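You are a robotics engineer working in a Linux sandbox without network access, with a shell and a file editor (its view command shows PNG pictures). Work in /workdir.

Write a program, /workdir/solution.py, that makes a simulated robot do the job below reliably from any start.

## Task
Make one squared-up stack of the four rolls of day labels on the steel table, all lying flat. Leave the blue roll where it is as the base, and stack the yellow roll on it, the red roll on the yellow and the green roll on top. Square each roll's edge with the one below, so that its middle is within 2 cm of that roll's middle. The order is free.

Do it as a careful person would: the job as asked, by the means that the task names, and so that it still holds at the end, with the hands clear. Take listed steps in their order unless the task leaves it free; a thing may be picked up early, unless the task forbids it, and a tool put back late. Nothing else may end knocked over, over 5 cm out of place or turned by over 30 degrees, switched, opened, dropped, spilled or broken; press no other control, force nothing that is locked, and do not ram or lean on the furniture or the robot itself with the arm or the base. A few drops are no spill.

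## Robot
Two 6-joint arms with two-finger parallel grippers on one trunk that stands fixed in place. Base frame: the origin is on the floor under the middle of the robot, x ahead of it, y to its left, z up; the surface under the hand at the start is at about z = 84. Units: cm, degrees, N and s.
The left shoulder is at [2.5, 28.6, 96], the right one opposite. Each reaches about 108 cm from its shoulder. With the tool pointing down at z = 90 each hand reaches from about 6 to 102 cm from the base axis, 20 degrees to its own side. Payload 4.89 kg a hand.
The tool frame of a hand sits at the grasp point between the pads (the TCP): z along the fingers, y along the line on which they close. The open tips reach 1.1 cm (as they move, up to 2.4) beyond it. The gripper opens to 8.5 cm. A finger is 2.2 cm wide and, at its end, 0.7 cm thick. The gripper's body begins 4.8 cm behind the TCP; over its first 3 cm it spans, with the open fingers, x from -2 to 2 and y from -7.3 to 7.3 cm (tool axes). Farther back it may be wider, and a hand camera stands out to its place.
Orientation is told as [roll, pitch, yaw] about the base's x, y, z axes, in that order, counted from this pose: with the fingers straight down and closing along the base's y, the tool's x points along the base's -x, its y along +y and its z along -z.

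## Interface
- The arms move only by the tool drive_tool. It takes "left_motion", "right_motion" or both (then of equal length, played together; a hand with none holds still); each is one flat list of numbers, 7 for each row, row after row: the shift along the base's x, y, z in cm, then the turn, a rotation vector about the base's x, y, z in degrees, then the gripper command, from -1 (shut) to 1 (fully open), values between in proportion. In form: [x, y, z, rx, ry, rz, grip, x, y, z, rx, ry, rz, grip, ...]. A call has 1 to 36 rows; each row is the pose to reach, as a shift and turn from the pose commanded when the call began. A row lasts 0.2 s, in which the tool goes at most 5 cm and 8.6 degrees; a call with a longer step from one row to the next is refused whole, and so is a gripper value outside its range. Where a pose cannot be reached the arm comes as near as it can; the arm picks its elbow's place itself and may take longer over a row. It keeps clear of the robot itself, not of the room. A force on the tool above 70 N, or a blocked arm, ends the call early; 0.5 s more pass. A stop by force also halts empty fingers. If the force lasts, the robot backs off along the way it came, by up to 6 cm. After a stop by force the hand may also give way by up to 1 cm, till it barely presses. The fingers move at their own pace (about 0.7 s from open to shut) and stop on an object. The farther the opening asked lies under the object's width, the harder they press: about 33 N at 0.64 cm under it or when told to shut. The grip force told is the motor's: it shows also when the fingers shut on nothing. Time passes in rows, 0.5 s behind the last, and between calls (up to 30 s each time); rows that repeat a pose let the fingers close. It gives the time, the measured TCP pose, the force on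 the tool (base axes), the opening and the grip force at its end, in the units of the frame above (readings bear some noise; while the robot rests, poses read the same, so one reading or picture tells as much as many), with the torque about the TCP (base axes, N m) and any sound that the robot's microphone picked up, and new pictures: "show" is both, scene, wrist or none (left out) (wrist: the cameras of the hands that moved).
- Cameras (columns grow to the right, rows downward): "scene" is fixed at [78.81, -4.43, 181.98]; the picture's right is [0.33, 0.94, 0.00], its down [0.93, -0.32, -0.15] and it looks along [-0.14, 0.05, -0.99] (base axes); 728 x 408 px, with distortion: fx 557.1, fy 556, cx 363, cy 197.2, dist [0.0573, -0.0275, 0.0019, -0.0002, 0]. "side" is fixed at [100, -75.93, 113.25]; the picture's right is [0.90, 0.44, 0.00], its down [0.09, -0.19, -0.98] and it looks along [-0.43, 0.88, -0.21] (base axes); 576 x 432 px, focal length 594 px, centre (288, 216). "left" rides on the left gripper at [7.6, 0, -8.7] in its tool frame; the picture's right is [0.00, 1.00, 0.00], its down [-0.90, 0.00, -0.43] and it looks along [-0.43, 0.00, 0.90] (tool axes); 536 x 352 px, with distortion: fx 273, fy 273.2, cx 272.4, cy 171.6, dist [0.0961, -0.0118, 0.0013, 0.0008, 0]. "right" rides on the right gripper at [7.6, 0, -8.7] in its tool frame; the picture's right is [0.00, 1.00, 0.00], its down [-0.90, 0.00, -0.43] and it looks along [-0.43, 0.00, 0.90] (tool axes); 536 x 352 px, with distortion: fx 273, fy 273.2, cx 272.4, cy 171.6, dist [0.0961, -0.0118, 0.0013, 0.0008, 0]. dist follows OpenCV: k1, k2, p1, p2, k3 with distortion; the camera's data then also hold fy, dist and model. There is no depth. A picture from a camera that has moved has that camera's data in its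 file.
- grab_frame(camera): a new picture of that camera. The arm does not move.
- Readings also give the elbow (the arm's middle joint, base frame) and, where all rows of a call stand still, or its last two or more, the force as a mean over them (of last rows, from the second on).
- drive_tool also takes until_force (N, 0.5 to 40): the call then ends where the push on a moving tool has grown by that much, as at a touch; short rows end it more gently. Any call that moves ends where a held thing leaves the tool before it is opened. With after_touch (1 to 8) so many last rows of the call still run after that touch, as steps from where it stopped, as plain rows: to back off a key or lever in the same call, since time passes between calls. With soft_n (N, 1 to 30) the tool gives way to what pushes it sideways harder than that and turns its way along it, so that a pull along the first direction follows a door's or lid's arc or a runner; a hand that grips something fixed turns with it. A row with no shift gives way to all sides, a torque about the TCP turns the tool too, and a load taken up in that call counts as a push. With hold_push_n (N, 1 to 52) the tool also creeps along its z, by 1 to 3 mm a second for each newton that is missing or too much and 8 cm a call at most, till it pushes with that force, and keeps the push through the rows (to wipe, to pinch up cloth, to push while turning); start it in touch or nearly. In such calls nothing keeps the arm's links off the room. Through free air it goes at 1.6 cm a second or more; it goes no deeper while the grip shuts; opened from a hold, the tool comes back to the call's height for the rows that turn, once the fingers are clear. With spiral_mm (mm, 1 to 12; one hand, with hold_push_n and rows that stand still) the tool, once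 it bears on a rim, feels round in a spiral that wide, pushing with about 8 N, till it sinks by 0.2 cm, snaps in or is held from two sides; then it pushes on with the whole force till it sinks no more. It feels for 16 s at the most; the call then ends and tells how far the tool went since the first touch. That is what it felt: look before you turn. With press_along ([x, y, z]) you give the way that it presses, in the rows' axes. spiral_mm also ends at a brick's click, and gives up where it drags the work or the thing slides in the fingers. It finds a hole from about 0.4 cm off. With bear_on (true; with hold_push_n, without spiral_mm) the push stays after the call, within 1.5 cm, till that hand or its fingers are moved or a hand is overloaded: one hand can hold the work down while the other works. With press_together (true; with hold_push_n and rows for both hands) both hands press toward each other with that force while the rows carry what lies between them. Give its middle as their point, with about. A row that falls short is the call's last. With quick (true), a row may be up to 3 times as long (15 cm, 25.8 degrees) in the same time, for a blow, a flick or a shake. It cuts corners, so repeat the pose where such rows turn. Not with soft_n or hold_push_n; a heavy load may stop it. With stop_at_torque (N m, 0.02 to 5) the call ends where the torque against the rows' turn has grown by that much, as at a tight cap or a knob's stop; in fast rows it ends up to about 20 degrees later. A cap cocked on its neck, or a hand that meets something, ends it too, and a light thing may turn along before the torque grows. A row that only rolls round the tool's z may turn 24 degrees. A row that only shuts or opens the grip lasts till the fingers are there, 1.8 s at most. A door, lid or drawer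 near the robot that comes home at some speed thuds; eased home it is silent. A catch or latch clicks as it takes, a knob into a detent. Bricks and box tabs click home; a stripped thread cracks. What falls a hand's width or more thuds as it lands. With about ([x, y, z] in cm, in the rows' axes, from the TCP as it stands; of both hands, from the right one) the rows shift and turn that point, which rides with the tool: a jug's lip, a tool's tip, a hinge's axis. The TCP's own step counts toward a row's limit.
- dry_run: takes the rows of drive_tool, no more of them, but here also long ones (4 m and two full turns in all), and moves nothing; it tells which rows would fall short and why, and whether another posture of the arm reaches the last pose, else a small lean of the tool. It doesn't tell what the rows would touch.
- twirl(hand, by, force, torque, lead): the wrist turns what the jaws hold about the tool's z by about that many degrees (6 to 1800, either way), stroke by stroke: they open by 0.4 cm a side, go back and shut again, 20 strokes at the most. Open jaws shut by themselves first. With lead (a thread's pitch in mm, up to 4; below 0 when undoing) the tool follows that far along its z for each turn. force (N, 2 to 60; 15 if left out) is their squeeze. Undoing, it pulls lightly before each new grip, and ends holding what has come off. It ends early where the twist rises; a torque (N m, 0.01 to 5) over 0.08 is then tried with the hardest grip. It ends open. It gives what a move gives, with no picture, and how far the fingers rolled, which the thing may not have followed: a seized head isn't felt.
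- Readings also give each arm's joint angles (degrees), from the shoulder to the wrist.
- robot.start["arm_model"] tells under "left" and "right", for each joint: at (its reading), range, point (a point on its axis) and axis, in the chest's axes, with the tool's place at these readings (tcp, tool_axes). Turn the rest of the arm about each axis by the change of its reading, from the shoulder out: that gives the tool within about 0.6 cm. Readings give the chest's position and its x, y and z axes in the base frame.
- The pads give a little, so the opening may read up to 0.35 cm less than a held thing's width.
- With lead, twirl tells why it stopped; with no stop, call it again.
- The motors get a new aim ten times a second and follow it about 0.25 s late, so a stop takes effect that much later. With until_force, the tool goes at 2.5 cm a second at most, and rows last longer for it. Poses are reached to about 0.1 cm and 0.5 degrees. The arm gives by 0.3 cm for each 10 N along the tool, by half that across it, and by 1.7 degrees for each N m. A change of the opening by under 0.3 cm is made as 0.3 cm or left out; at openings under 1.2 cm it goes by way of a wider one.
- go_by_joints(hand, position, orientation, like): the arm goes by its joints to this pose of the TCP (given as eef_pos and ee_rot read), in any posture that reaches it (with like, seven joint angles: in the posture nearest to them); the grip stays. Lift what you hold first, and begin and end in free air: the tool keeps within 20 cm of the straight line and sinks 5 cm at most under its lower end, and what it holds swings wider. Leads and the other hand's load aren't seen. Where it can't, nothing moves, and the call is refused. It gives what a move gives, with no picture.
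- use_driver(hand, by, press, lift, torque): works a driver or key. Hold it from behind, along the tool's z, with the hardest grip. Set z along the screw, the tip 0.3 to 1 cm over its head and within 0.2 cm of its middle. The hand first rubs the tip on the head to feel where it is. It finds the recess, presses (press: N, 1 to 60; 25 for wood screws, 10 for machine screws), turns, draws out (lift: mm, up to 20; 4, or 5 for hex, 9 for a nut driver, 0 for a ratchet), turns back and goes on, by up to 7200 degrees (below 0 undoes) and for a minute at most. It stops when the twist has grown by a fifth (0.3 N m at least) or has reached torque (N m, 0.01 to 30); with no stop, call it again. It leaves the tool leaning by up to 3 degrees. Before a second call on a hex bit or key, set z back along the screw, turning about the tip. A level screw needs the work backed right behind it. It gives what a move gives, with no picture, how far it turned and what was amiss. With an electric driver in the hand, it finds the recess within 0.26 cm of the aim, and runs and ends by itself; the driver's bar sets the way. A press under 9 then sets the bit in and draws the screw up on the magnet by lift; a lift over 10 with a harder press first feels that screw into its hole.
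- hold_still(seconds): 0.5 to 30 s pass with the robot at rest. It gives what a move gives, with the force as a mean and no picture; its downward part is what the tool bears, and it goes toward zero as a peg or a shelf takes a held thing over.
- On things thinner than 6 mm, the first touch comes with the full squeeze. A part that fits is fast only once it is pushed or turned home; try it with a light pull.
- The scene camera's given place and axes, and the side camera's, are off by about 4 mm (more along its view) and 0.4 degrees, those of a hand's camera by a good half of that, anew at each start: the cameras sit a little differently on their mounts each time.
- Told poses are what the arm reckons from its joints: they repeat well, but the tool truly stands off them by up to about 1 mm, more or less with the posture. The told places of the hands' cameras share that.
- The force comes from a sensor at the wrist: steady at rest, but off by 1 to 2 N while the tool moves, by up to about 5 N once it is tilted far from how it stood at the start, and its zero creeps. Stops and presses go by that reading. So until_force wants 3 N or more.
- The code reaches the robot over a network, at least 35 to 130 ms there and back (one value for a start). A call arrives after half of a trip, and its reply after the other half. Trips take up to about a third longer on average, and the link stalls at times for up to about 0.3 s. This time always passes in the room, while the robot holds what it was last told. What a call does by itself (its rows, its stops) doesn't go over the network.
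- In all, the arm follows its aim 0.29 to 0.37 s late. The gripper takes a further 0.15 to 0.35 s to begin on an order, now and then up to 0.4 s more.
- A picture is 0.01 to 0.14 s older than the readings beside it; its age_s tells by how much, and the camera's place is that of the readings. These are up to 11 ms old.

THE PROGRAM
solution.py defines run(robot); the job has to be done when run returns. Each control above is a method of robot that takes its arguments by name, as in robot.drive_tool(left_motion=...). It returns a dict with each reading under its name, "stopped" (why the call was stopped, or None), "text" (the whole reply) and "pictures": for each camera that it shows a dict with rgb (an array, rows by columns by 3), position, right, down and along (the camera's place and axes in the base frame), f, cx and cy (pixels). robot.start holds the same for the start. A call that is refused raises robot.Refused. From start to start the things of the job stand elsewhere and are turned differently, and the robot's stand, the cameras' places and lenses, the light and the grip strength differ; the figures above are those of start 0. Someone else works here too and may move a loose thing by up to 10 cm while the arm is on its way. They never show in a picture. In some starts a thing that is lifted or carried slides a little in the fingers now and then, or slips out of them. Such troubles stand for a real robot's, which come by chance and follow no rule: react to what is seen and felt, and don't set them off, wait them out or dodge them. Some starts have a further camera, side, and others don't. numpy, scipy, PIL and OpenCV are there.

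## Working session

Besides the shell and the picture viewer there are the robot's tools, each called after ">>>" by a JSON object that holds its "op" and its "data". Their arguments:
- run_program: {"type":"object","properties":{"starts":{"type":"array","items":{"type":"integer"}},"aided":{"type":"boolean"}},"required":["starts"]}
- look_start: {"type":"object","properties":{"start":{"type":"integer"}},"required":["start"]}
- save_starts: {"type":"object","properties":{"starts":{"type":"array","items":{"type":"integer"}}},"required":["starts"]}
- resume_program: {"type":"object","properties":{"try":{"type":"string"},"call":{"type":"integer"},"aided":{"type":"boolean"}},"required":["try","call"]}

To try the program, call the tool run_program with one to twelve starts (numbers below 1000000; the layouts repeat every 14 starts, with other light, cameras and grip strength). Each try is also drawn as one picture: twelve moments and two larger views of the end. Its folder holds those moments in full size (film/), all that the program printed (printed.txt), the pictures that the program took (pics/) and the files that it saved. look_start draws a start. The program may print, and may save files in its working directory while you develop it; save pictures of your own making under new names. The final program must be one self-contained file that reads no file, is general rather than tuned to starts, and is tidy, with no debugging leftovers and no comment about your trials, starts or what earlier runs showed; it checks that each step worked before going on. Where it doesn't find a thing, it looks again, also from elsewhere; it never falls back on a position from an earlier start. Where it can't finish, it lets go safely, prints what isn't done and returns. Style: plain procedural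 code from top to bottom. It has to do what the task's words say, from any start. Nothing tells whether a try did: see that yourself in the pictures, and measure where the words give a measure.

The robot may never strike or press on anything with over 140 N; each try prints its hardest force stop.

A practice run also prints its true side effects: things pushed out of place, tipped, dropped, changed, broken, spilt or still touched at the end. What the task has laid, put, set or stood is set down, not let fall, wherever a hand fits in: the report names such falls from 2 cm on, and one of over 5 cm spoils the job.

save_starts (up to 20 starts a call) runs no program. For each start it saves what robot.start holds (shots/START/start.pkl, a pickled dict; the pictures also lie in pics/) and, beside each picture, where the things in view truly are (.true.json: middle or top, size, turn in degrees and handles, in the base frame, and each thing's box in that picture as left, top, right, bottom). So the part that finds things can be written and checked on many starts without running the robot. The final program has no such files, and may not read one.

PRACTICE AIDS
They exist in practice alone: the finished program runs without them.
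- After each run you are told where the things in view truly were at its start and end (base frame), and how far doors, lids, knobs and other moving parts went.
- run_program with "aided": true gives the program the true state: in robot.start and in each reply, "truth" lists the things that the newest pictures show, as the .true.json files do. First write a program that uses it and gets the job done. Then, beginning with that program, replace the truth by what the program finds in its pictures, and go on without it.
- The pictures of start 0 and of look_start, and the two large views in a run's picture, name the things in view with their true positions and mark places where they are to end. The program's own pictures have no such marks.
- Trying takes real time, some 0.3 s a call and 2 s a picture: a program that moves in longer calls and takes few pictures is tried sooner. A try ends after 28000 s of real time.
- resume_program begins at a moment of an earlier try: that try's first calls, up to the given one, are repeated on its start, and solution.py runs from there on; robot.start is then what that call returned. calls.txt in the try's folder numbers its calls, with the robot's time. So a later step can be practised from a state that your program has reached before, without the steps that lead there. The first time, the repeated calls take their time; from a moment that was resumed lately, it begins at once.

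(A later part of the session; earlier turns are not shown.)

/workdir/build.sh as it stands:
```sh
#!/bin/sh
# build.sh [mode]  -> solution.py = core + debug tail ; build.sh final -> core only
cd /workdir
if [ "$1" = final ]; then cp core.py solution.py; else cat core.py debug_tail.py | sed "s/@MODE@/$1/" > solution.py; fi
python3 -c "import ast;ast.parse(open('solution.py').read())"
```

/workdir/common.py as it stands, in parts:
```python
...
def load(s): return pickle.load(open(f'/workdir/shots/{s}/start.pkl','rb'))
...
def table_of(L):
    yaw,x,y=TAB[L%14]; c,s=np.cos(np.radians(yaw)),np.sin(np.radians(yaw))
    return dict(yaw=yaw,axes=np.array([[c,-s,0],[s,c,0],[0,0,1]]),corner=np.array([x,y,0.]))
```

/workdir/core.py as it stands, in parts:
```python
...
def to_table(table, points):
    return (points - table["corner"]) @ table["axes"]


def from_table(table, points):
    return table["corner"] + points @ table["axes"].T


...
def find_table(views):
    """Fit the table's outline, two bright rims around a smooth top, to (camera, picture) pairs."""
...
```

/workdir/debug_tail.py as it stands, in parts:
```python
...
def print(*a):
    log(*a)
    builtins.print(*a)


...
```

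```bash
cd /workdir && sed -n 740,1100p core.py; cat debug_tail.py | head -150; cat common.py
```

```text
    return unwound(hand, shifted(poses, -tool_axes(poses) @ grip["top"]))


def resting_poses(hand, grip, spot, headings):
    """Poses at which the held roll, leaning as planned, touches down on a spot."""
    lean, axis = np.radians(grip["lean"]), slanted_way(headings, grip["lean"])
    middle = spot + (ROLL_H / 2 * np.cos(lean) + ROLL_R * abs(np.sin(lean))) * UP
    return holding_poses(hand, grip, middle + ROLL_H / 2 * axis, axis, headings)


def backed_off(poses, distance):
    return shifted(poses, distance * unit(UP - tool_axes(poses)[..., 2]))


def peering_poses(poses, spot, side):
    """Poses above and beside these: the camera sees the spot, and a roll that slipped would fall clear of it."""
    poses = shifted(poses, HOVER * UP)
    axes = tool_axes(poses)
    eye, sight = poses[..., :3] + axes @ CAMERA, axes @ [-0.3, 0, 1]
    return shifted(poses, spot - eye - sight * (spot - eye)[..., 2:] / sight[..., 2:] + 8 * side * axes[..., 1])


def picking_costs(job, hand, grip, colour):
    roll = job["rolls"][colour]
    headings = HEADINGS
    if not is_flat(roll):
        headings = np.degrees(np.arctan2(roll["axis"][1], roll["axis"][0])) + np.array([-8, 0, 8, 172, 180, 188])
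    poses = holding_poses(hand, grip, roll["top"], roll["axis"], headings)
    stages = [poses, backed_off(poses, 4), backed_off(poses, 10), shifted(poses, HOVER * UP)]
    costs = pose_costs(job, hand, stages, column_of(job, roll["top"]))
    for failed in job["failed"]:
        alike = (apart(poses, failed) < 4) & (np.abs((headings - failed[3] + 90) % 180 - 90) < 20)
        costs += alike * np.where(np.abs(poses[:, 4] - failed[4]) < 18, 8, 3)
    return costs, poses


def placing_costs(job, hand, grip, spot, colour):
    """Costs, poses and peering poses for setting a roll on a spot, for each heading and either side."""
    poses = resting_poses(hand, grip, spot, np.tile(HEADINGS, 2))
    peering = peering_poses(poses, spot, np.repeat([[-1], [1]], len(HEADINGS), axis=0))
    stages = [poses, shifted(poses, HOVER * UP), peering, backed_off(poses, 10)]
    over_rim = 0.4 * (6 - inside_rims(job["table"], peering)).clip(0)
    return pose_costs(job, hand, stages, column_of(job, spot) + [colour]) + over_rim, poses, peering


def plan_move(job, colour, spot, ways):
    """The least awkward of these ways to take a roll and set it on a spot: cost, hand, grip, heading."""
    best = (np.inf, None, None, None)
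    for hand in HANDS:
        for tilt, lean in ways:
            grip = planned_grip(tilt, lean)
            picking, picks = picking_costs(job, hand, grip, colour)
            if picking.min() + abs(tilt) / 20 < best[0]:
                placing, places, _ = placing_costs(job, hand, grip, spot, colour)
                costs = picking + np.min(placing + np.abs(picks[:, 3:4] - places[:, 3]) / 180, axis=1) + abs(tilt) / 20
                best = min(best, (costs.min(), hand, grip, picks[costs.argmin(), 3]), key=lambda plan: plan[0])
    return best


def free_spots(job, colour):
    """Bare places on the table, those that both arms reach most easily first."""
    spots = from_table(job["table"], level_grid((12, 12), (DEPTH - 14, LENGTH - 20), TABLE_Z, 5.0)).reshape(-1, 3)
    for other, roll in job["rolls"].items():
        spots = spots[apart(spots, roll["top"]) > (6 if other == colour else 16)]
    strain = np.max([np.abs(apart(spots, SHOULDER[hand]) - 60) for hand in HANDS], axis=0)
    return spots[np.argsort(strain)]


# ---------------------------------------------------------------- handling a roll

def holds_roll(job, hand):
    return abs(job["now"][hand + "_gripper_width"] - 2 * ROLL_R) < 0.7


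def pick_up(job, hand, colour, grip, heading):
    """Close in on a roll, looking twice on the way, and grip it; False if it is not in the fingers."""
    def grasp():
        return holding_poses(hand, grip, job["rolls"][colour]["top"], job["rolls"][colour]["axis"], np.array(heading))

    cored = job["rolls"][colour]["cored"]
    job["failed"].append(grasp())
    for move, distance in ((travel, 10), (glide, 4)):
        planned = grasp()
        if not move(job, hand, backed_off(planned, distance)):
            return False
        free = colour in look(job, hand) and not lying_on(job, colour) and ORDER.index(colour) >= stack_height(job)
        in_place = np.linalg.norm(grasp()[:3] - planned[:3]) < 1.5 and abs(grasp()[4] - planned[4]) < 12
        gap = room_gap(job, *arm_shape(hand, grasp()[None])[:2], skip=column_of(job, job["rolls"][colour]["top"]))
        if not (free and in_place and gap[0] > -0.3 and job["rolls"][colour]["cored"] == cored):
            print(f"The {colour} roll is not as it was last seen.")
            glide(job, hand, backed_off(planned, 10))
            return False
    if glide(job, hand, backed_off(grasp(), 3.5)) and glide(job, hand, grasp(), until_force=5):
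        set_jaws(job, hand, SHUT)
        if holds_roll(job, hand):
            job["grip"] = dict(grip, colour=colour, cored=cored)
            job["failed"].pop()
            del job["rolls"][colour]
            return True
        set_jaws(job, hand, OPEN)
    print(f"The fingers did not get round the {colour} roll.")
    glide(job, hand, backed_off(grasp(), 10))
    return False


def measure_grip(job, hand):
    """Find in the newest picture how the held roll sits in the fingers."""
    grip, axes, tcp = job["grip"], read_axes(job, hand), pose_of(job, hand)[:3]
    pitched = [Rotation.from_rotvec([0, pitch, 0], degrees=True).apply(grip["axis"]) for pitch in (0, -12, 12)]
    ring = ring_near(job["picture"], tcp + axes @ grip["top"], [axes @ axis for axis in pitched], reach=3.5)
    if ring:
        grip["top"], axis = (ring["top"] - tcp) @ axes, ring["axis"] @ axes
        if axis @ grip["axis"] < np.cos(np.radians(3)):
            grip["axis"] = unit(axis * [1, 0, 1])


def lower_and_release(job, hand, pose):
    """Lower the held roll onto its place by touch and let go; False if it met something else or nothing."""
    above = shifted(pose, (ROLL_H + 0.6) * UP)
    if not (glide(job, hand, above) and holds_roll(job, hand)):
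        return False
    if glide(job, hand, shifted(pose, 0.7 * UP), until_force=4) and holds_roll(job, hand):
        drive(job, hand, shifted(pose, np.arange(0.6, -1.2, -0.1)[:, None] * UP), until_force=3.5)
    if not holds_roll(job, hand):
        return False
    if not job["now"]["stopped"] or pose_of(job, hand)[2] > pose[2] + 1.2:
        glide(job, hand, above)
        return False
    set_jaws(job, hand, OPEN)
    grip, job["grip"] = job["grip"], None
    top, axis = pose[:3] + tool_axes(pose) @ grip["top"], tool_axes(pose) @ grip["axis"]
    job["rolls"][grip["colour"]] = dict(top=top, axis=axis, cored=grip["cored"], distance=np.inf)
    glide(job, hand, backed_off(pose, 10))
    return True


def peer_at(job, hand, near, far, base):
    """Look past the held roll, if need be from higher up on both sides; False if the roll named base is not seen."""
    for pose in (near, shifted(near, 6 * UP), shifted(far, 6 * UP)):
        if holds_roll(job, hand) and travel(job, hand, pose) and holds_roll(job, hand):
            seen = look(job, hand)
            measure_grip(job, hand)
            if base is None or base in seen:
                return True
    return False


def put_down(job, hand, spot, base=None):
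    """Set the held roll on the roll named base, or else on the bare table at spot."""
    for _ in range(4):
        costs, poses, peering = placing_costs(job, hand, job["grip"], spot, job["grip"]["colour"])
        here = pose_of(job, hand)
        best = np.argmin(costs + np.abs(poses[:, 3] - here[3]) / 180 + apart(peering, here) / 8)
        pose = poses[best]
        if not np.isfinite(costs[best]) or not peer_at(job, hand, peering[best], peering[best - len(HEADINGS)], base):
            return False
        if base:
            spot = job["rolls"][base]["top"]
            if ORDER[stack_height(job) - 1] != base or lying_on(job, base):
                return False
        elif any(apart(roll["top"], spot) < 11 for roll in job["rolls"].values()):
            return False
        final = resting_poses(hand, job["grip"], spot, np.array(pose[3]))
        as_planned = np.linalg.norm(final[:3] - pose[:3]) < 2 and abs(final[4] - pose[4]) < 8
        if as_planned and lower_and_release(job, hand, final):
            return True
    return False


def let_go(job, hand):
    """Empty the hand where it is; what is still in it is first lowered until it rests on something."""
    set_jaws(job, hand, SHUT)
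    pose = pose_of(job, hand)
    if job["now"][hand + "_gripper_width"] > 1:
        glide(job, hand, shifted(pose, (TABLE_Z + 2 - pose[2]) * UP), until_force=4)
    else:
        print(f"The {job['grip']['colour']} roll slipped out of the fingers.")
    set_jaws(job, hand, OPEN)
    job["grip"] = None
    glide(job, hand, shifted(pose_of(job, hand), 5 * UP))


def drag_clear(job, colour):
    """Press the fingertips on a roll that cannot be gripped and draw it toward open table."""
    roll = job["rolls"][colour]
    axis = roll["axis"]
    crown = roll["top"] - ROLL_H / 2 * axis + UP / max(2 * axis[2] / ROLL_H, apart(axis, 0) / ROLL_R)
    pulls = 7 * level_way(HEADINGS)
    room = [apart(crown + pulls, other["top"]) - ROLL_R for other in job["rolls"].values() if other is not roll]
    room = np.min(room + [inside_rims(job["table"], crown + pulls)], axis=0).clip(max=7)
    grips_well = (0.5 - axis[2]) * np.abs(pulls @ axis) - 0.1 * pulls @ axis
    pull = pulls[np.argmax(2 * room + 2 * grips_well - 0.2 * apart(crown + pulls, free_spots(job, colour)[0]))]
    choices = []
    for hand in HANDS:
        for tilt in TILTS:
            poses = make_poses(crown, HEADINGS, tilt)
            poses = unwound(hand, shifted(poses, -FINGERTIP * tool_axes(poses)[..., 2]))
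            stages = [shifted(poses, shift + rise * UP) for shift in (0, pull) for rise in (0, HOVER)]
            costs = pose_costs(job, hand, stages, [colour]) + abs(tilt) / 10
            choices.append((costs.min(), hand, poses[costs.argmin()]))
    cost, hand, pose = min(choices, key=lambda choice: choice[0])
    if not (np.isfinite(cost) and park(job, other_hand(hand)) and travel(job, hand, shifted(pose, HOVER * UP))):
        print(f"No hand reaches the {colour} roll.")
        return
    set_jaws(job, hand, NARROW)
    glide(job, hand, shifted(pose, -1.5 * UP), until_force=4)
    if job["now"]["stopped"]:
        path = shifted(pose_of(job, hand), np.linspace(-0.4, 1, 20).clip(0)[:, None] * pull)
        drive(job, hand, path, hold_push_n=8, press_along=[0, 0, -1])
    here = pose_of(job, hand)
    glide(job, hand, shifted(here, (pose[2] + HOVER - here[2]) * UP))
    set_jaws(job, hand, OPEN)


def move_roll(job, colour, base):
    """Bring a roll onto the roll named base; with none, or if one grasp cannot do it, to a bare spot.

    False if the roll is not seen afterwards."""
    roll = job["rolls"][colour]
    spot = job["rolls"][base]["top"] if base else None
    plan = plan_move(job, colour, spot, LAY_FLAT) if base and roll["cored"] else (np.inf,)
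    if plan[0] > 12:
        ways = SET_ON_EDGE if not roll["cored"] else LAY_FLAT if is_flat(roll) else LAY_FLAT + TIP_OVER
        for free in free_spots(job, colour)[:12:4]:
            detour = plan_move(job, colour, free, ways)
            if detour[0] + 4 < plan[0]:
                plan, spot, base = detour, free, None
                break
    if plan[0] > 28:
        job["dead_ends"] += 1
        drag_clear(job, colour)
        return False
    _, hand, grip, heading = plan
    if not (park(job, other_hand(hand)) and pick_up(job, hand, colour, grip, heading)):
        return colour in inspect(job, job["rolls"][colour]["top"])
    glide(job, hand, shifted(pose_of(job, hand), HOVER * UP))
    if put_down(job, hand, job["rolls"][base]["top"] if base else spot, base):
        return colour in look(job, hand)
    if not any(holds_roll(job, hand) and put_down(job, hand, free) for free in free_spots(job, colour)[::5]):
        let_go(job, hand)
    return False


# ---------------------------------------------------------------- the job

def rim_views(job):
    """Hands and poses from which a camera looks down along the table's side rim, the easiest first."""
    places = from_table(job["table"], level_grid((10, 4), (36, 20), TABLE_Z + 26, 5.0)).reshape(-1, 3)
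    poses = make_poses(places, job["table"]["yaw"] + 180, 10)
    choices = []
    for hand in HANDS:
        options = unwound(hand, poses)
        costs = pose_costs(job, hand, [options]) + apart(places, from_table(job["table"], np.array([30, 8, 0]))) / 5
        choices += [(cost, hand, pose) for cost, pose in zip(costs, options) if np.isfinite(cost)]
    return [choice[1:] for choice in sorted(choices, key=lambda choice: choice[0])[:3]]


def locate_table(job):
    """Find the table in the first pictures, then again with the arms out of the way and a close look at its side rim."""
    views = [(camera, pic) for camera, pic in job["now"]["pictures"].items() if camera != "side"]
    job["table"] = find_table(views)
    job["rest"] = {hand: rest_pose(job, hand) for hand in HANDS}
    for hand in HANDS:
        park(job, hand)
    views.append(("scene", grab(job, "scene")))
    for hand, pose in rim_views(job):
        if travel(job, hand, pose):
            views.append((hand, grab(job, hand)))
            break
    job["table"] = find_table(views)


def build_stack(job):
    """Add one roll after another, finding all rolls afresh whenever a step went wrong; True once the stack stands."""
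    went_well = False
    for _ in range(MAX_MOVES):
        if not went_well:
            survey(job)
        height = stack_height(job)
        if height == len(ORDER):
            if stack_is_sound(job):
                return True
            job["dead_ends"] += 1
            went_well = False
        elif height == 0 or ORDER[height] not in job["rolls"]:
            print(f"The {ORDER[height]} roll was not found lying on the table.")
            job["dead_ends"] += 2
            went_well = False
        else:
            colour, base = ORDER[height], ORDER[height - 1]
            in_the_way = lying_on(job, colour) + [c for c in lying_on(job, base) if c != colour]
            went_well = move_roll(job, in_the_way[0], None) if in_the_way else move_roll(job, colour, base)
        if job["dead_ends"] > MAX_DEAD_ENDS:
            break
    return False


def run(robot):
    job = dict(robot=robot, now=robot.start, picture=None, jaws=dict.fromkeys(HANDS, OPEN),
               rolls={}, grip=None, failed=[], views=[], dead_ends=0)
    locate_table(job)
    done = build_stack(job)
    for hand in HANDS:
        if not park(job, hand):
            print(f"The {hand} hand could not go back to its resting place.")
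    if done:
        print("The four rolls are stacked.")
    else:
        missing = ORDER[min(stack_height(job), len(ORDER) - 1):]
        print("Not done: these rolls are not seen to be in their places:", ", ".join(missing))


# ======================================================================== DEBUG
import builtins, pickle, copy, time
np.set_printoptions(suppress=True, precision=2, linewidth=250)
_LOG = open("log.txt", "w")
_N = {'monday': 'blue', 'tuesday': 'yellow', 'wednesday': 'red', 'friday': 'green'}
MODE = "@MODE@"


def log(*a):
    builtins.print(*a, file=_LOG, flush=True)


def print(*a):
    log(*a)
    builtins.print(*a)


_drive, _note, _plan, _meas, _survey, _route, _run, _inspect = drive, note_rings, plan_move, measure_grip, survey, find_route, run, inspect


def drive(job, hand, poses, **options):
    ok = _drive(job, hand, poses, **options)
    n = job["now"]
    log(f"  {n['time_s']:6.1f} {hand} to {poses[-1].round(1)} err {(pose_of(job, hand) - poses[-1]).round(2)} F {n[hand + '_ft_force']} w {n[hand + '_gripper_width']} {options or ''} {(n['stopped'] or '')[:70]}", [l[:80] for l in n["text"].split("\n") if "sound" in l.lower() or "short" in l.lower() or "heard" in l.lower()] or "")
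    return ok


def grab(job, camera):
    reply = job["robot"].grab_frame(camera=camera)
    job["picture"] = reply["pictures"][camera]
    job["npic"] = job.get("npic", 0) + 1
    truth = {_N[t["name"].split()[0]]: t for t in reply.get("truth", []) if t["name"].split()[0] in _N}
    rec = dict(pic=job["picture"], camera=camera, truth=truth, grip=copy.deepcopy(job["grip"]), rolls=copy.deepcopy(job["rolls"]), table=job["table"], time=job["now"]["time_s"])
    if camera in HANDS:
        rec.update(pose=pose_of(job, camera), axes=read_axes(job, camera), width=job["now"][camera + "_gripper_width"])
    pickle.dump(rec, open(f"rec{job['npic']:03d}.pkl", "wb"))
    log(f" PIC {job['npic']} {camera}", {c: t["centre"] + ([t["tilt"]] if t["tilt"] > 2 else []) for c, t in truth.items()} or "")
    return job["picture"]


def note_rings(job, rings):
    for r in rings:
        log("   ring", r["colour"], r["top"], r["axis"] if not is_flat(r) else "", f"q {r['quality']:.2f} d {r['distance']:.0f}", "" if r["cored"] else "PLAIN")
    seen = _note(job, rings)
    log("   seen", sorted(seen), "height", stack_height(job))
    return seen


def plan_move(job, colour, spot, ways):
    p = _plan(job, colour, spot, ways)
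    log("plan", colour, spot, round(float(p[0]), 1), p[1], p[2] and round(float(np.degrees(np.arctan2(p[2]["axis"][0], -p[2]["axis"][2])))), p[2] and p[2]["lean"], p[3])
    return p


def measure_grip(job, hand):
    old = copy.deepcopy(job["grip"])
    _meas(job, hand)
    g = job["grip"]
    log("   grip", "NOT SEEN" if np.all(old["top"] == g["top"]) else g["top"] - old["top"], round(float(np.degrees(np.arccos(min(1, g["axis"] @ old["axis"])))), 1))


def find_route(job, hand, goal):
    r = _route(job, hand, goal)
    if r is None:
        print("no route", hand, goal)
    return r


def survey(job):
    log("SURVEY", job["table"]["corner"], job["table"]["yaw"])
    _survey(job)
    log("SURVEYED", {c: (r["top"], r["axis"][2].round(2)) for c, r in job["rolls"].items()})
    if MODE and MODE != "shift" and not job.get("sabotaged"):
        job["sabotaged"] = True
        sabotage(job)
        job["rolls"].pop("yellow", None)
        survey(job)


_move = move_roll


def move_roll(job, colour, base):
    if MODE == "shift" and job.get("shifts", 0) < 5 and base:
        rng = np.random.default_rng(int(job["picture"]["rgb"].sum()) % 100000)
        if rng.random() < (0.95 if base == "blue" and not job.get("shifts") else 0.5):
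            job["shifts"] = job.get("shifts", 0) + 1
            group = column_of(job, job["rolls"][base]["top"]) if rng.random() < (0.9 if base == "blue" else 0.15) else [colour]
            for _ in range(50):
                shift = level_way(np.array(rng.uniform(0, 360))) * rng.uniform(3, 10)
                new = job["rolls"][group[0]]["top"] + shift
                if inside_rims(job["table"], new) > 7 and all(apart(new, r["top"]) > 9 for c, r in job["rolls"].items() if c not in group):
                    for c in group:
                        job["rolls"][c] = dict(job["rolls"][c], top=job["rolls"][c]["top"] + shift)
                    print("belief shifted", group, shift)
                    break
    return _move(job, colour, base)


def sabotage(job):
    rng = np.random.default_rng(int(job["picture"]["rgb"].sum()) % 100000)
    mode = rng.choice(MODE.split(","))
    blue = job["rolls"]["blue"]["top"]
    if mode == "drag":
        for c in ("yellow", "red", "green"):
            before = job["rolls"][c]["top"]
            drag_clear(job, c)
            _survey(job)
            print("dragged", c, before, job["rolls"][c]["top"])
        return
    if mode in ("wheel", "wheeldrag", "flip", "wheelaway"):
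        best = (np.inf,)
        spot = free_spots(job, "yellow")[rng.integers(0, 25)]
        for hand in HANDS:
            for t in (40, 45, 50, 60, -30):
                g = planned_grip(t, 0)
                c, poses = picking_costs(job, hand, g, "yellow")
                for h in rng.permutation(HEADINGS)[:48]:
                    axis = level_way(np.array(h)) * np.sign(t)
                    if mode == "wheelaway" and axis @ unit(spot * [1, 1, 0]) < 0.3:
                        continue
                    place = holding_poses(hand, g, spot + 3.6 * UP + 1.35 * axis, axis, np.array([h]))
                    c2 = pose_costs(job, hand, [place, shifted(place, 5 * UP), backed_off(place, 10)], ["yellow"])[0]
                    if c.min() < 15 and c2 < 8 and c.min() / 5 + rng.random() < best[0]:
                        best = (c.min() / 5 + rng.random(), hand, g, poses[c.argmin(), 3], place[0])
        if len(best) == 1:
            print("no sabotage")
            return
        _, hand, g, heading, place = best
        park(job, other_hand(hand))
        pick_up(job, hand, "yellow", g, heading)
        glide(job, hand, shifted(pose_of(job, hand), 6 * UP))
        travel(job, hand, shifted(place, 6 * UP))
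        glide(job, hand, shifted(place, -1 * UP), until_force=4)
    else:
        colour = "yellow"
        if mode == "drop":
            for c, b in (("yellow", "blue"), ("red", "yellow"), ("green", "red"))[:rng.integers(0, 3)]:
                for _ in range(6):
                    if stack_height(job) <= ORDER.index(c) and not move_roll(job, c, b):
                        _survey(job)
            colour = ORDER[stack_height(job)]
            blue = job["rolls"][ORDER[stack_height(job) - 1]]["top"]
        for _ in range(20):
            way = level_way(np.array(rng.uniform(0, 360)))
            spot = blue + way * (rng.uniform(2.5, 6.5) if mode == "drop" else rng.uniform(4.2, 5.5))
            if mode == "other":
                spot = job["rolls"]["red"]["top"] + way * rng.uniform(0, 5)
import pickle,json,glob,numpy as np,cv2
def load(s): return pickle.load(open(f'/workdir/shots/{s}/start.pkl','rb'))
NAMES={'monday':'blue','tuesday':'yellow','wednesday':'red','friday':'green'}
def truth(s):
    d={}
    for f in glob.glob(f'/workdir/shots/{s}/pics/*.true.json'):
        for t in json.load(open(f))['things']:
            n=t['name'].split()[0]
            if n in NAMES: d[NAMES[n]]=np.array(t['centre'])
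    return d
def project(p,P):
    d=np.asarray(P,float)-p['position']
    z=d@p['along']; zz=np.where(z>1,z,np.nan)
    x=d@p['right']/zz; y=d@p['down']/zz
    k1,k2,p1,p2,k3=p.get('dist',[0]*5)
    r=x*x+y*y; r=np.where(r<2.5,r,np.nan); g=1+k1*r+k2*r*r+k3*r**3
    u=x*g+2*p1*x*y+p2*(r+2*x*x); v=y*g+p1*(r+2*y*y)+2*p2*x*y
    return np.nan_to_num(np.stack([p['f']*u+p['cx'],p.get('fy',p['f'])*v+p['cy']],-1),nan=-1e4)
def ray(p,uv):
    K=np.array([[p['f'],0,p['cx']],[0,p.get('fy',p['f']),p['cy']],[0,0,1]])
    n=cv2.undistortPoints(np.array(uv,float).reshape(-1,1,2),K,np.array(p.get('dist',[0]*5),float)).reshape(-1,2)
    return n[:,:1]*p['right']+n[:,1:]*p['down']+p['along']
def ortho(p,z,x0,x1,y0,y1,res):
    X,Y=np.meshgrid(np.arange(x0,x1,res),np.arange(y0,y1,res),indexing='ij')
    uv=project(p,np.stack([X,Y,np.full_like(X,z)],-1)).astype(np.float32)
    return cv2.remap(p['rgb'],uv[...,0],uv[...,1],cv2.INTER_LINEAR)
TAB={0:(0,55,-48.7),1:(-45,-2.6,-80.2),2:(0,55,-48.7),3:(0,55,-53.7),4:(0,55,-53.7),5:(0,55,-53.7),6:(0,55,-48.7),7:(0,55,-53.7),8:(0,55,-53.7),9:(0,60,-53.7),10:(0,55,-48.7),11:(0,55,-53.7),12:(45,80.4,-2.3),13:(0,55,-53.7)}

def runpic(path):
    j=json.load(open(path[:-4]+'.json'))
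    p={k:(np.array(v) if isinstance(v,list) else v) for k,v in j.items()}
    p['rgb']=cv2.imread(path)[...,::-1].copy()
    return p
def table_of(L):
    yaw,x,y=TAB[L%14]; c,s=np.cos(np.radians(yaw)),np.sin(np.radians(yaw))
    return dict(yaw=yaw,axes=np.array([[c,-s,0],[s,c,0],[0,0,1]]),corner=np.array([x,y,0.]))
```

```bash
cd /workdir && ./build.sh && cat an.py && ls runs | tail -3
```

```text
import sys,glob,pickle,numpy as np
import core as S
np.set_printoptions(suppress=True,precision=2,linewidth=200)
for d in sys.argv[1:]:
    print('==',d); last={}
    for f in sorted(glob.glob(d+'/rec*.pkl')):
        r=pickle.load(open(f,'rb'))
        for c,t in r['truth'].items():
            p=np.array(t['centre']); held=r['grip'] and r['grip']['colour']==c and r.get('width',0)>6.5
            if held:
                loc=(p-r['pose'][:3])@r['axes']; g=r['grip']; exp=g['top']-1.35*g['axis']
                print(f[-7:-4],f"{r['time']:.0f}",'  held',c,'off',(loc-exp).round(2),'tilt',t['tilt'],'pose',r['pose'][3:].round(0))
                last[c]=None
            elif c not in last: last[c]=p
            elif last[c] is None or np.linalg.norm(last[c]-p)>0.25:
                print(f[-7:-4],f"{r['time']:.0f}",c,last[c],'->',p,'tilt',t['tilt']); last[c]=p
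017_start84
017_start85
017_start86
```

>>> {"op": "run_program", "data": {"starts": [270,266,230,257,239,236,205,228,211,250,259,218], "aided": true}}

```text
start 270: the program ran to its end; ended at 165 s after 65 calls; force stops 0; side effects: none; picture: runs/022_start270/film.png
truly, at the start (base frame, cm): tuesday label roll middle [81.9, 1.9, 85.3], turned -45.0 degrees; monday label roll middle [82.8, 33.7, 85.3], turned -139.0 degrees; wednesday label roll middle [68.2, 34.4, 85.3], turned -65.0 degrees; friday label roll middle [93.0, 17.4, 85.3], turned 52.0 degrees
truly, at the end (base frame, cm): tuesday label roll middle [82.8, 33.7, 88.0], turned 15.0 degrees; monday label roll middle [82.8, 33.7, 85.3], turned -139.0 degrees; wednesday label roll middle [82.8, 33.6, 90.7], turned -24.0 degrees; friday label roll middle [82.7, 33.7, 93.4], turned 103.0 degrees
truly, parts that move: dishwasher lift door slides from 0 (shut) to 440 (open) mm: 0 at the start, 0 to 0 on the way, 0 at the end
The four rolls are stacked.

start 266: the program ran to its end; ended at 222 s after 85 calls; force stops 0; side effects: none; picture: runs/022_start266/film.png
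truly, at the start (base frame, cm): tuesday label roll middle [63.8, -27.5, 85.3], turned 143.0 degrees; monday label roll middle [79.4, -18.0, 85.3], turned 107.0 degrees; wednesday label roll middle [86.3, 24.1, 85.3], turned -33.0 degrees; friday label roll middle [78.4, -0.4, 85.3], turned 28.0 degrees
truly, at the end (base frame, cm): tuesday label roll middle [79.4, -18.0, 88.0], turned 75.0 degrees; monday label roll middle [79.4, -18.0, 85.3], turned 107.0 degrees; wednesday label roll middle [79.4, -18.0, 90.7], turned -35.0 degrees; friday label roll middle [79.6, -18.0, 93.4], turned 24.0 degrees
The green roll slipped out of the fingers.
The four rolls are stacked.

start 230: the program ran to its end; ended at 174 s after 67 calls; force stops 0; side effects: none; picture: runs/022_start230/film.png
truly, at the start (base frame, cm): tuesday label roll middle [70.2, -30.9, 85.3], turned 174.0 degrees; monday label roll middle [87.7, 11.7, 85.3], turned 90.0 degrees; wednesday label roll middle [80.2, 1.8, 85.3], turned -86.0 degrees; friday label roll middle [97.2, 14.6, 85.3], turned 180.0 degrees
truly, at the end (base frame, cm): tuesday label roll middle [87.6, 11.7, 88.0], turned -171.0 degrees; monday label roll middle [87.7, 11.7, 85.3], turned 90.0 degrees; wednesday label roll middle [87.6, 11.7, 90.7], turned -112.0 degrees; friday label roll middle [87.6, 11.7, 93.4], turned 154.0 degrees
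The four rolls are stacked.

start 257: the program ran to its end; ended at 235 s after 87 calls; force stops 0; side effects: none; picture: runs/022_start257/film.png
truly, at the start (base frame, cm): tuesday label roll middle [83.0, -41.3, 85.3], turned -153.0 degrees; monday label roll middle [89.2, -29.1, 85.3], turned -150.0 degrees; wednesday label roll middle [62.2, 10.4, 85.3], turned 25.0 degrees; friday label roll middle [103.3, 4.2, 85.3], turned 118.0 degrees
truly, at the end (base frame, cm): tuesday label roll middle [89.2, -29.1, 88.0], turned 177.0 degrees; monday label roll middle [89.2, -29.1, 85.3], turned -150.0 degrees; wednesday label roll middle [89.2, -29.1, 90.7], turned 44.0 degrees; friday label roll middle [89.3, -29.1, 93.4], turned 48.0 degrees
The four rolls are stacked.

start 239: the program ran to its end; ended at 346 s after 129 calls; force stops 0; side effects: none; picture: runs/022_start239/film.png
truly, at the start (base frame, cm): tuesday label roll middle [25.1, -70.6, 85.3], turned 25.0 degrees; monday label roll middle [39.0, -47.0, 85.3], turned 138.0 degrees; wednesday label roll middle [65.6, -27.3, 85.3], turned 157.0 degrees; friday label roll middle [58.2, -73.5, 85.3], turned 1.0 degrees
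truly, at the end (base frame, cm): tuesday label roll middle [39.0, -46.9, 88.0], turned 85.0 degrees; monday label roll middle [39.0, -47.0, 85.3], turned 138.0 degrees; wednesday label roll middle [39.0, -47.0, 90.7], turned 131.0 degrees; friday label roll middle [39.0, -47.0, 93.4], turned 30.0 degrees; scrap sink spray lever middle [45.1, 52.2, 108.0], turned to 0.0 degrees (shut 0.0, open 50.0)
truly, parts that move: scrap sink spray lever turns from 0 (shut) to 50 (open) degrees: 0 at the start, 0 to 0 on the way, 0 at the end
The yellow roll slipped out of the fingers.
The yellow roll slipped out of the fingers.
The red roll slipped out of the fingers.
The four rolls are stacked.

start 236: the program ran to its end; ended at 164 s after 64 calls; force stops 0; side effects: none; picture: runs/022_start236/film.png
truly, at the start (base frame, cm): tuesday label roll middle [56.0, 35.4, 85.3], turned 40.0 degrees; monday label roll middle [81.0, 23.8, 85.3], turned 109.0 degrees; wednesday label roll middle [61.8, 49.6, 85.3], turned 14.0 degrees; friday label roll middle [99.9, 30.2, 85.3], turned -148.0 degrees
truly, at the end (base frame, cm): tuesday label roll middle [81.0, 23.7, 88.0], turned 100.0 degrees; monday label roll middle [81.0, 23.8, 85.3], turned 109.0 degrees; wednesday label roll middle [81.0, 23.6, 90.7], turned 45.0 degrees; friday label roll middle [81.0, 23.6, 93.4], turned 172.0 degrees
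The four rolls are stacked.

start 205: the program ran to its end; ended at 190 s after 70 calls; force stops 0; side effects: none; picture: runs/022_start205/film.png
truly, at the start (base frame, cm): tuesday label roll middle [69.1, -33.3, 85.3], turned -116.0 degrees; monday label roll middle [70.5, -9.2, 85.3], turned 124.0 degrees; wednesday label roll middle [77.1, 14.2, 85.3], turned 93.0 degrees; friday label roll middle [97.4, -14.0, 85.3], turned 19.0 degrees
truly, at the end (base frame, cm): tuesday label roll middle [70.4, -9.2, 88.0], turned -121.0 degrees; monday label roll middle [70.5, -9.2, 85.3], turned 124.0 degrees; wednesday label roll middle [70.5, -9.2, 90.7], turned 93.0 degrees; friday label roll middle [70.5, -9.3, 93.4], turned 50.0 degrees
The four rolls are stacked.

start 228: the program ran to its end; ended at 166 s after 64 calls; force stops 0; side effects: none; picture: runs/022_start228/film.png
truly, at the start (base frame, cm): tuesday label roll middle [81.9, 1.9, 85.3], turned -45.0 degrees; monday label roll middle [82.8, 33.7, 85.3], turned -139.0 degrees; wednesday label roll middle [68.2, 34.4, 85.3], turned -65.0 degrees; friday label roll middle [93.0, 17.4, 85.3], turned 52.0 degrees; dishwasher lift door middle [65.5, 75.5, 112.1], slid to 0.0 (shut 0.0, open 44.0)
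truly, at the end (base frame, cm): tuesday label roll middle [82.9, 33.7, 88.0], turned 15.0 degrees; monday label roll middle [82.8, 33.7, 85.3], turned -139.0 degrees; wednesday label roll middle [82.8, 33.6, 90.7], turned -30.0 degrees; friday label roll middle [82.9, 33.6, 93.4], turned 97.0 degrees
truly, parts that move: dishwasher lift door slides from 0 (shut) to 440 (open) mm: 0 at the start, 0 to 0 on the way, 0 at the end
The four rolls are stacked.

start 211: the program ran to its end; ended at 224 s after 75 calls; force stops 0; side effects: none; picture: runs/022_start211/film.png
truly, at the start (base frame, cm): tuesday label roll middle [25.1, -70.6, 85.3], turned 25.0 degrees; monday label roll middle [39.0, -47.0, 85.3], turned 138.0 degrees; wednesday label roll middle [65.6, -27.3, 85.3], turned 157.0 degrees; friday label roll middle [58.2, -73.5, 85.3], turned 1.0 degrees
truly, at the end (base frame, cm): tuesday label roll middle [39.1, -47.0, 88.0], turned 51.0 degrees; monday label roll middle [39.0, -47.0, 85.3], turned 138.0 degrees; wednesday label roll middle [39.1, -47.0, 90.7], turned 161.0 degrees; friday label roll middle [39.2, -47.0, 93.4], turned 30.0 degrees
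The four rolls are stacked.

start 250: the program ran to its end; ended at 206 s after 81 calls; force stops 0; side effects: none; picture: runs/022_start250/film.png
truly, at the start (base frame, cm): tuesday label roll middle [56.0, 35.4, 85.3], turned 40.0 degrees; monday label roll middle [81.0, 23.8, 85.3], turned 109.0 degrees; wednesday label roll middle [61.8, 49.6, 85.3], turned 14.0 degrees; friday label roll middle [99.9, 30.2, 85.3], turned -148.0 degrees
truly, at the end (base frame, cm): tuesday label roll middle [81.0, 23.8, 88.0], turned 106.0 degrees; monday label roll middle [81.0, 23.8, 85.3], turned 109.0 degrees; wednesday label roll middle [81.0, 23.8, 90.7], turned 45.0 degrees; friday label roll middle [80.9, 23.7, 93.4], turned 172.0 degrees
The yellow roll slipped out of the fingers.
The four rolls are stacked.

start 259: the program ran to its end; ended at 195 s after 70 calls; force stops 0; side effects: none; picture: runs/022_start259/film.png
truly, at the start (base frame, cm): tuesday label roll middle [80.4, -47.8, 85.3], turned -2.0 degrees; monday label roll middle [74.6, 10.0, 85.3], turned 161.0 degrees; wednesday label roll middle [93.2, 15.4, 85.3], turned 32.0 degrees; friday label roll middle [103.2, -26.9, 85.3], turned 99.0 degrees
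truly, at the end (base frame, cm): tuesday label roll middle [74.6, 10.0, 88.0], turned -67.0 degrees; monday label roll middle [74.6, 10.0, 85.3], turned 161.0 degrees; wednesday label roll middle [74.6, 9.9, 90.7], turned 12.0 degrees; friday label roll middle [74.6, 9.9, 93.4], turned 119.0 degrees
The four rolls are stacked.

start 218: the program ran to its end; ended at 180 s after 70 calls; force stops 0; side effects: none; picture: runs/022_start218/film.png
truly, at the start (base frame, cm): tuesday label roll middle [82.8, -42.4, 85.3], turned -30.0 degrees; monday label roll middle [76.9, 12.5, 85.3], turned 43.0 degrees; wednesday label roll middle [96.2, 27.3, 85.3], turned 91.0 degrees; friday label roll middle [93.3, 4.6, 85.3], turned 166.0 degrees
truly, at the end (base frame, cm): tuesday label roll middle [76.9, 12.6, 88.0], turned -14.0 degrees; monday label roll middle [76.9, 12.5, 85.3], turned 43.0 degrees; wednesday label roll middle [76.9, 12.4, 90.7], turned 82.0 degrees; friday label roll middle [77.0, 12.4, 93.4], turned -159.0 degrees
The four rolls are stacked.
```

```bash
cd /workdir && for d in runs/022_start*; do s=${d##*start}; echo -n "$s L$((s%14)) "; python3 -c "import common;print(common.TAB[$s%14],end=' ')"; grep -m1 "^SURVEY " $d/log.txt; done; awk 'length>120{print FILENAME": "FNR}' core.py; grep -c "no route" runs/022*/log.txt
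```

```text
205 L9 (0, 60, -53.7) SURVEY [ 59.5 -53.    0. ] 0.0
211 L1 (-45, -2.6, -80.2) SURVEY [ -2.83 -80.61   0.  ] -45.0
218 L8 (0, 55, -53.7) SURVEY [ 54. -54.   0.] 0.0
228 L4 (0, 55, -53.7) SURVEY [ 54. -54.   0.] 0.0
230 L6 (0, 55, -48.7) SURVEY [ 55.  -49.5   0. ] 0.0
236 L12 (45, 80.4, -2.3) SURVEY [80.58 -3.53  0.  ] 44.5
239 L1 (-45, -2.6, -80.2) SURVEY [ -3.18 -80.96   0.  ] -45.0
250 L12 (45, 80.4, -2.3) SURVEY [79.89 -3.18  0.  ] 44.75
257 L5 (0, 55, -53.7) SURVEY [ 53.78 -55.21   0.  ] -0.75
259 L7 (0, 55, -53.7) SURVEY [ 54.5 -53.5   0. ] 0.0
266 L0 (0, 55, -48.7) SURVEY [ 54. -49.   0.] 0.0
270 L4 (0, 55, -53.7) SURVEY [ 53.07 -53.93   0.  ] -1.0
core.py: 998
runs/022_start205/log.txt:0
runs/022_start211/log.txt:0
runs/022_start218/log.txt:0
runs/022_start228/log.txt:0
runs/022_start230/log.txt:0
runs/022_start236/log.txt:0
runs/022_start239/log.txt:0
runs/022_start250/log.txt:0
runs/022_start257/log.txt:0
runs/022_start259/log.txt:0
runs/022_start266/log.txt:0
runs/022_start270/log.txt:0
```

View /workdir/runs/022_start239/film.png

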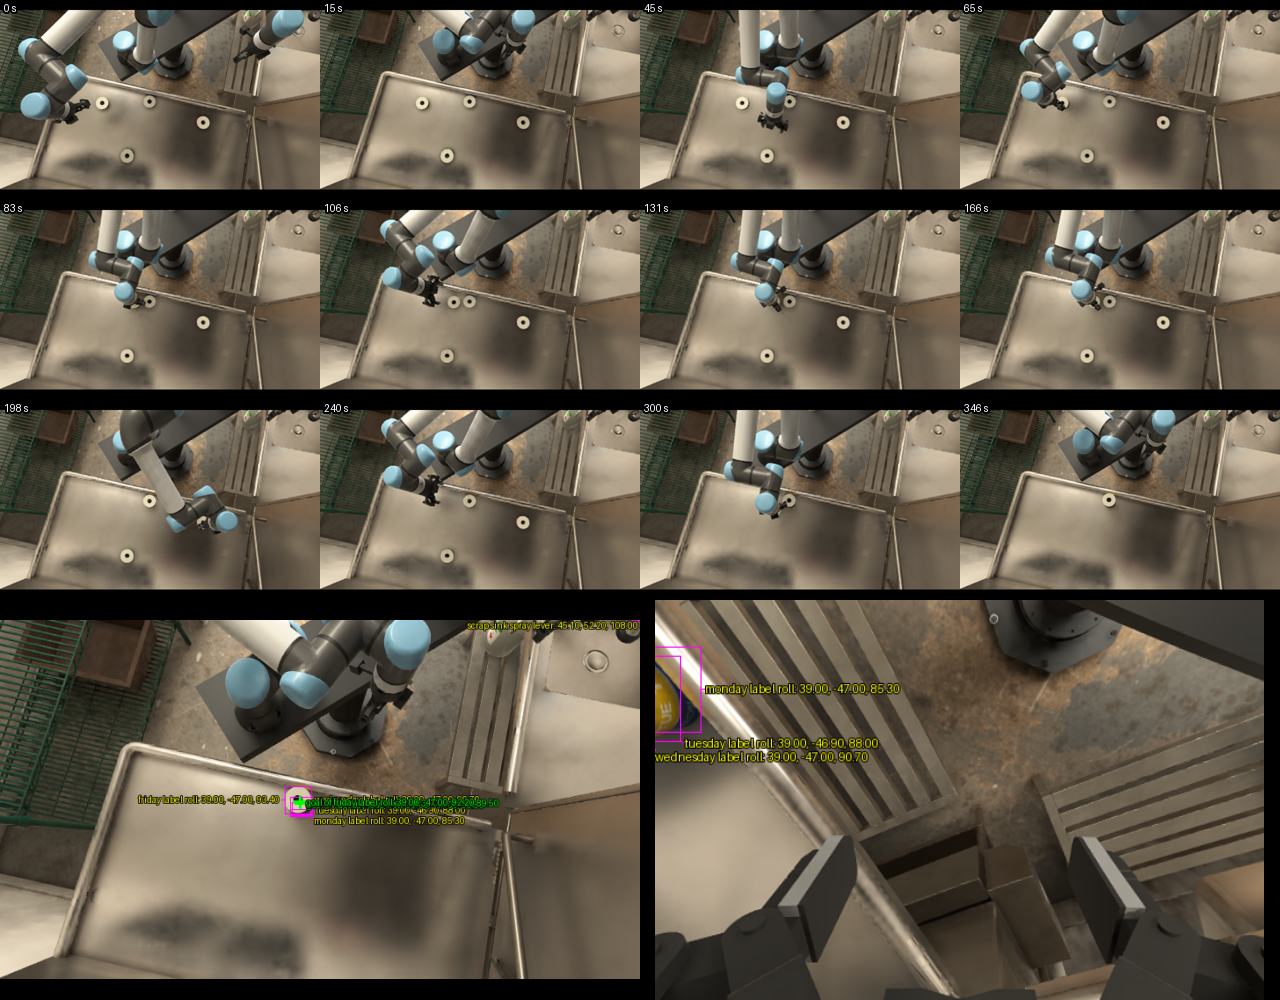

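```bash
cd /workdir && cat > t13.py <<'E'
import sys,glob,pickle,numpy as np,common,core as S
from multiprocessing import Pool
np.set_printoptions(suppress=True,precision=2,linewidth=200)
def err(t,T):
    pts=np.array([[0,0,0],[0,112,0],[59,0,0],[59,112,0.]])
    return np.abs(S.to_table(T,S.from_table(t,pts))-pts).max(axis=0)[:2]
def one(d):
    s=int(d.split('start')[-1]); T=common.table_of(s)
    st=common.load(s)
    views=[(c,p) for c,p in st['pictures'].items() if c!='side']
    r1,r2=[pickle.load(open(f'{d}/rec00{i}.pkl','rb')) for i in (1,2)]
    a=S.find_table(views); b=S.find_table(views+[(r1['camera'],r1['pic'])]); c=S.find_table(views+[(r1['camera'],r1['pic']),(r2['camera'],r2['pic'])])
    return s,err(a,T),err(b,T),err(c,T),r2['camera']
for r in Pool(4).map(one,sorted(glob.glob('runs/022_start*'))): print(*r)
E
python3 t13.py; ls runs/022_start270/pics | head; ls shots | wc -l
```

```text
205 [0.  0.7] [0.5 0.7] [0.5 0.7] right
211 [0.13 0.45] [0.13 0.45] [0.13 0.45] right
218 [1.  0.3] [1.  0.3] [1.  0.3] right
228 [1.  0.2] [1.  0.2] [1.  0.3] right
230 [0.  0.3] [0.  0.8] [0.  0.8] right
236 [1.   1.52] [0.49 1.52] [0.74 1.52] left
239 [0.36 0.95] [0.13 0.95] [0.13 0.95] right
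250 [0.98 0.52] [0.98 0.52] [0.98 0.52] left
257 [1.22 2.29] [1.22 2.29] [1.22 2.29] right
259 [0.5 0.2] [0.5 0.2] [0.5 0.2] right
266 [1.  0.2] [1.  0.2] [1.  0.3] right
270 [0.95 2.73] [1.89 2.77] [1.94 1.28] right
000_left.json
000_left.png
000_right.json
000_right.png
000_scene.json
000_scene.png
000_side.json
000_side.png
004_scene.json
004_scene.png
140
```

```bash
cd /workdir && python3 - <<'E'
s=open('core.py').read()
s=s.replace('"""Find the table in the first pictures, then again with the arms out of the way and a close look at its side rim."""','"""Find the table in the first pictures, then again with the arms out of the way and a look at its side rim."""')
open('core.py','w').write(s)
E
awk 'length>120{print FILENAME": "FNR}' core.py; cp core.py core_v13.py; ./build.sh final; wc -l solution.py; grep -n "open(\|pickle\|truth\|DEBUG" solution.py; python3 -m pyflakes solution.py 2>&1 | head
```

```text
1049 solution.py
python3.13: No module named pyflakes
```

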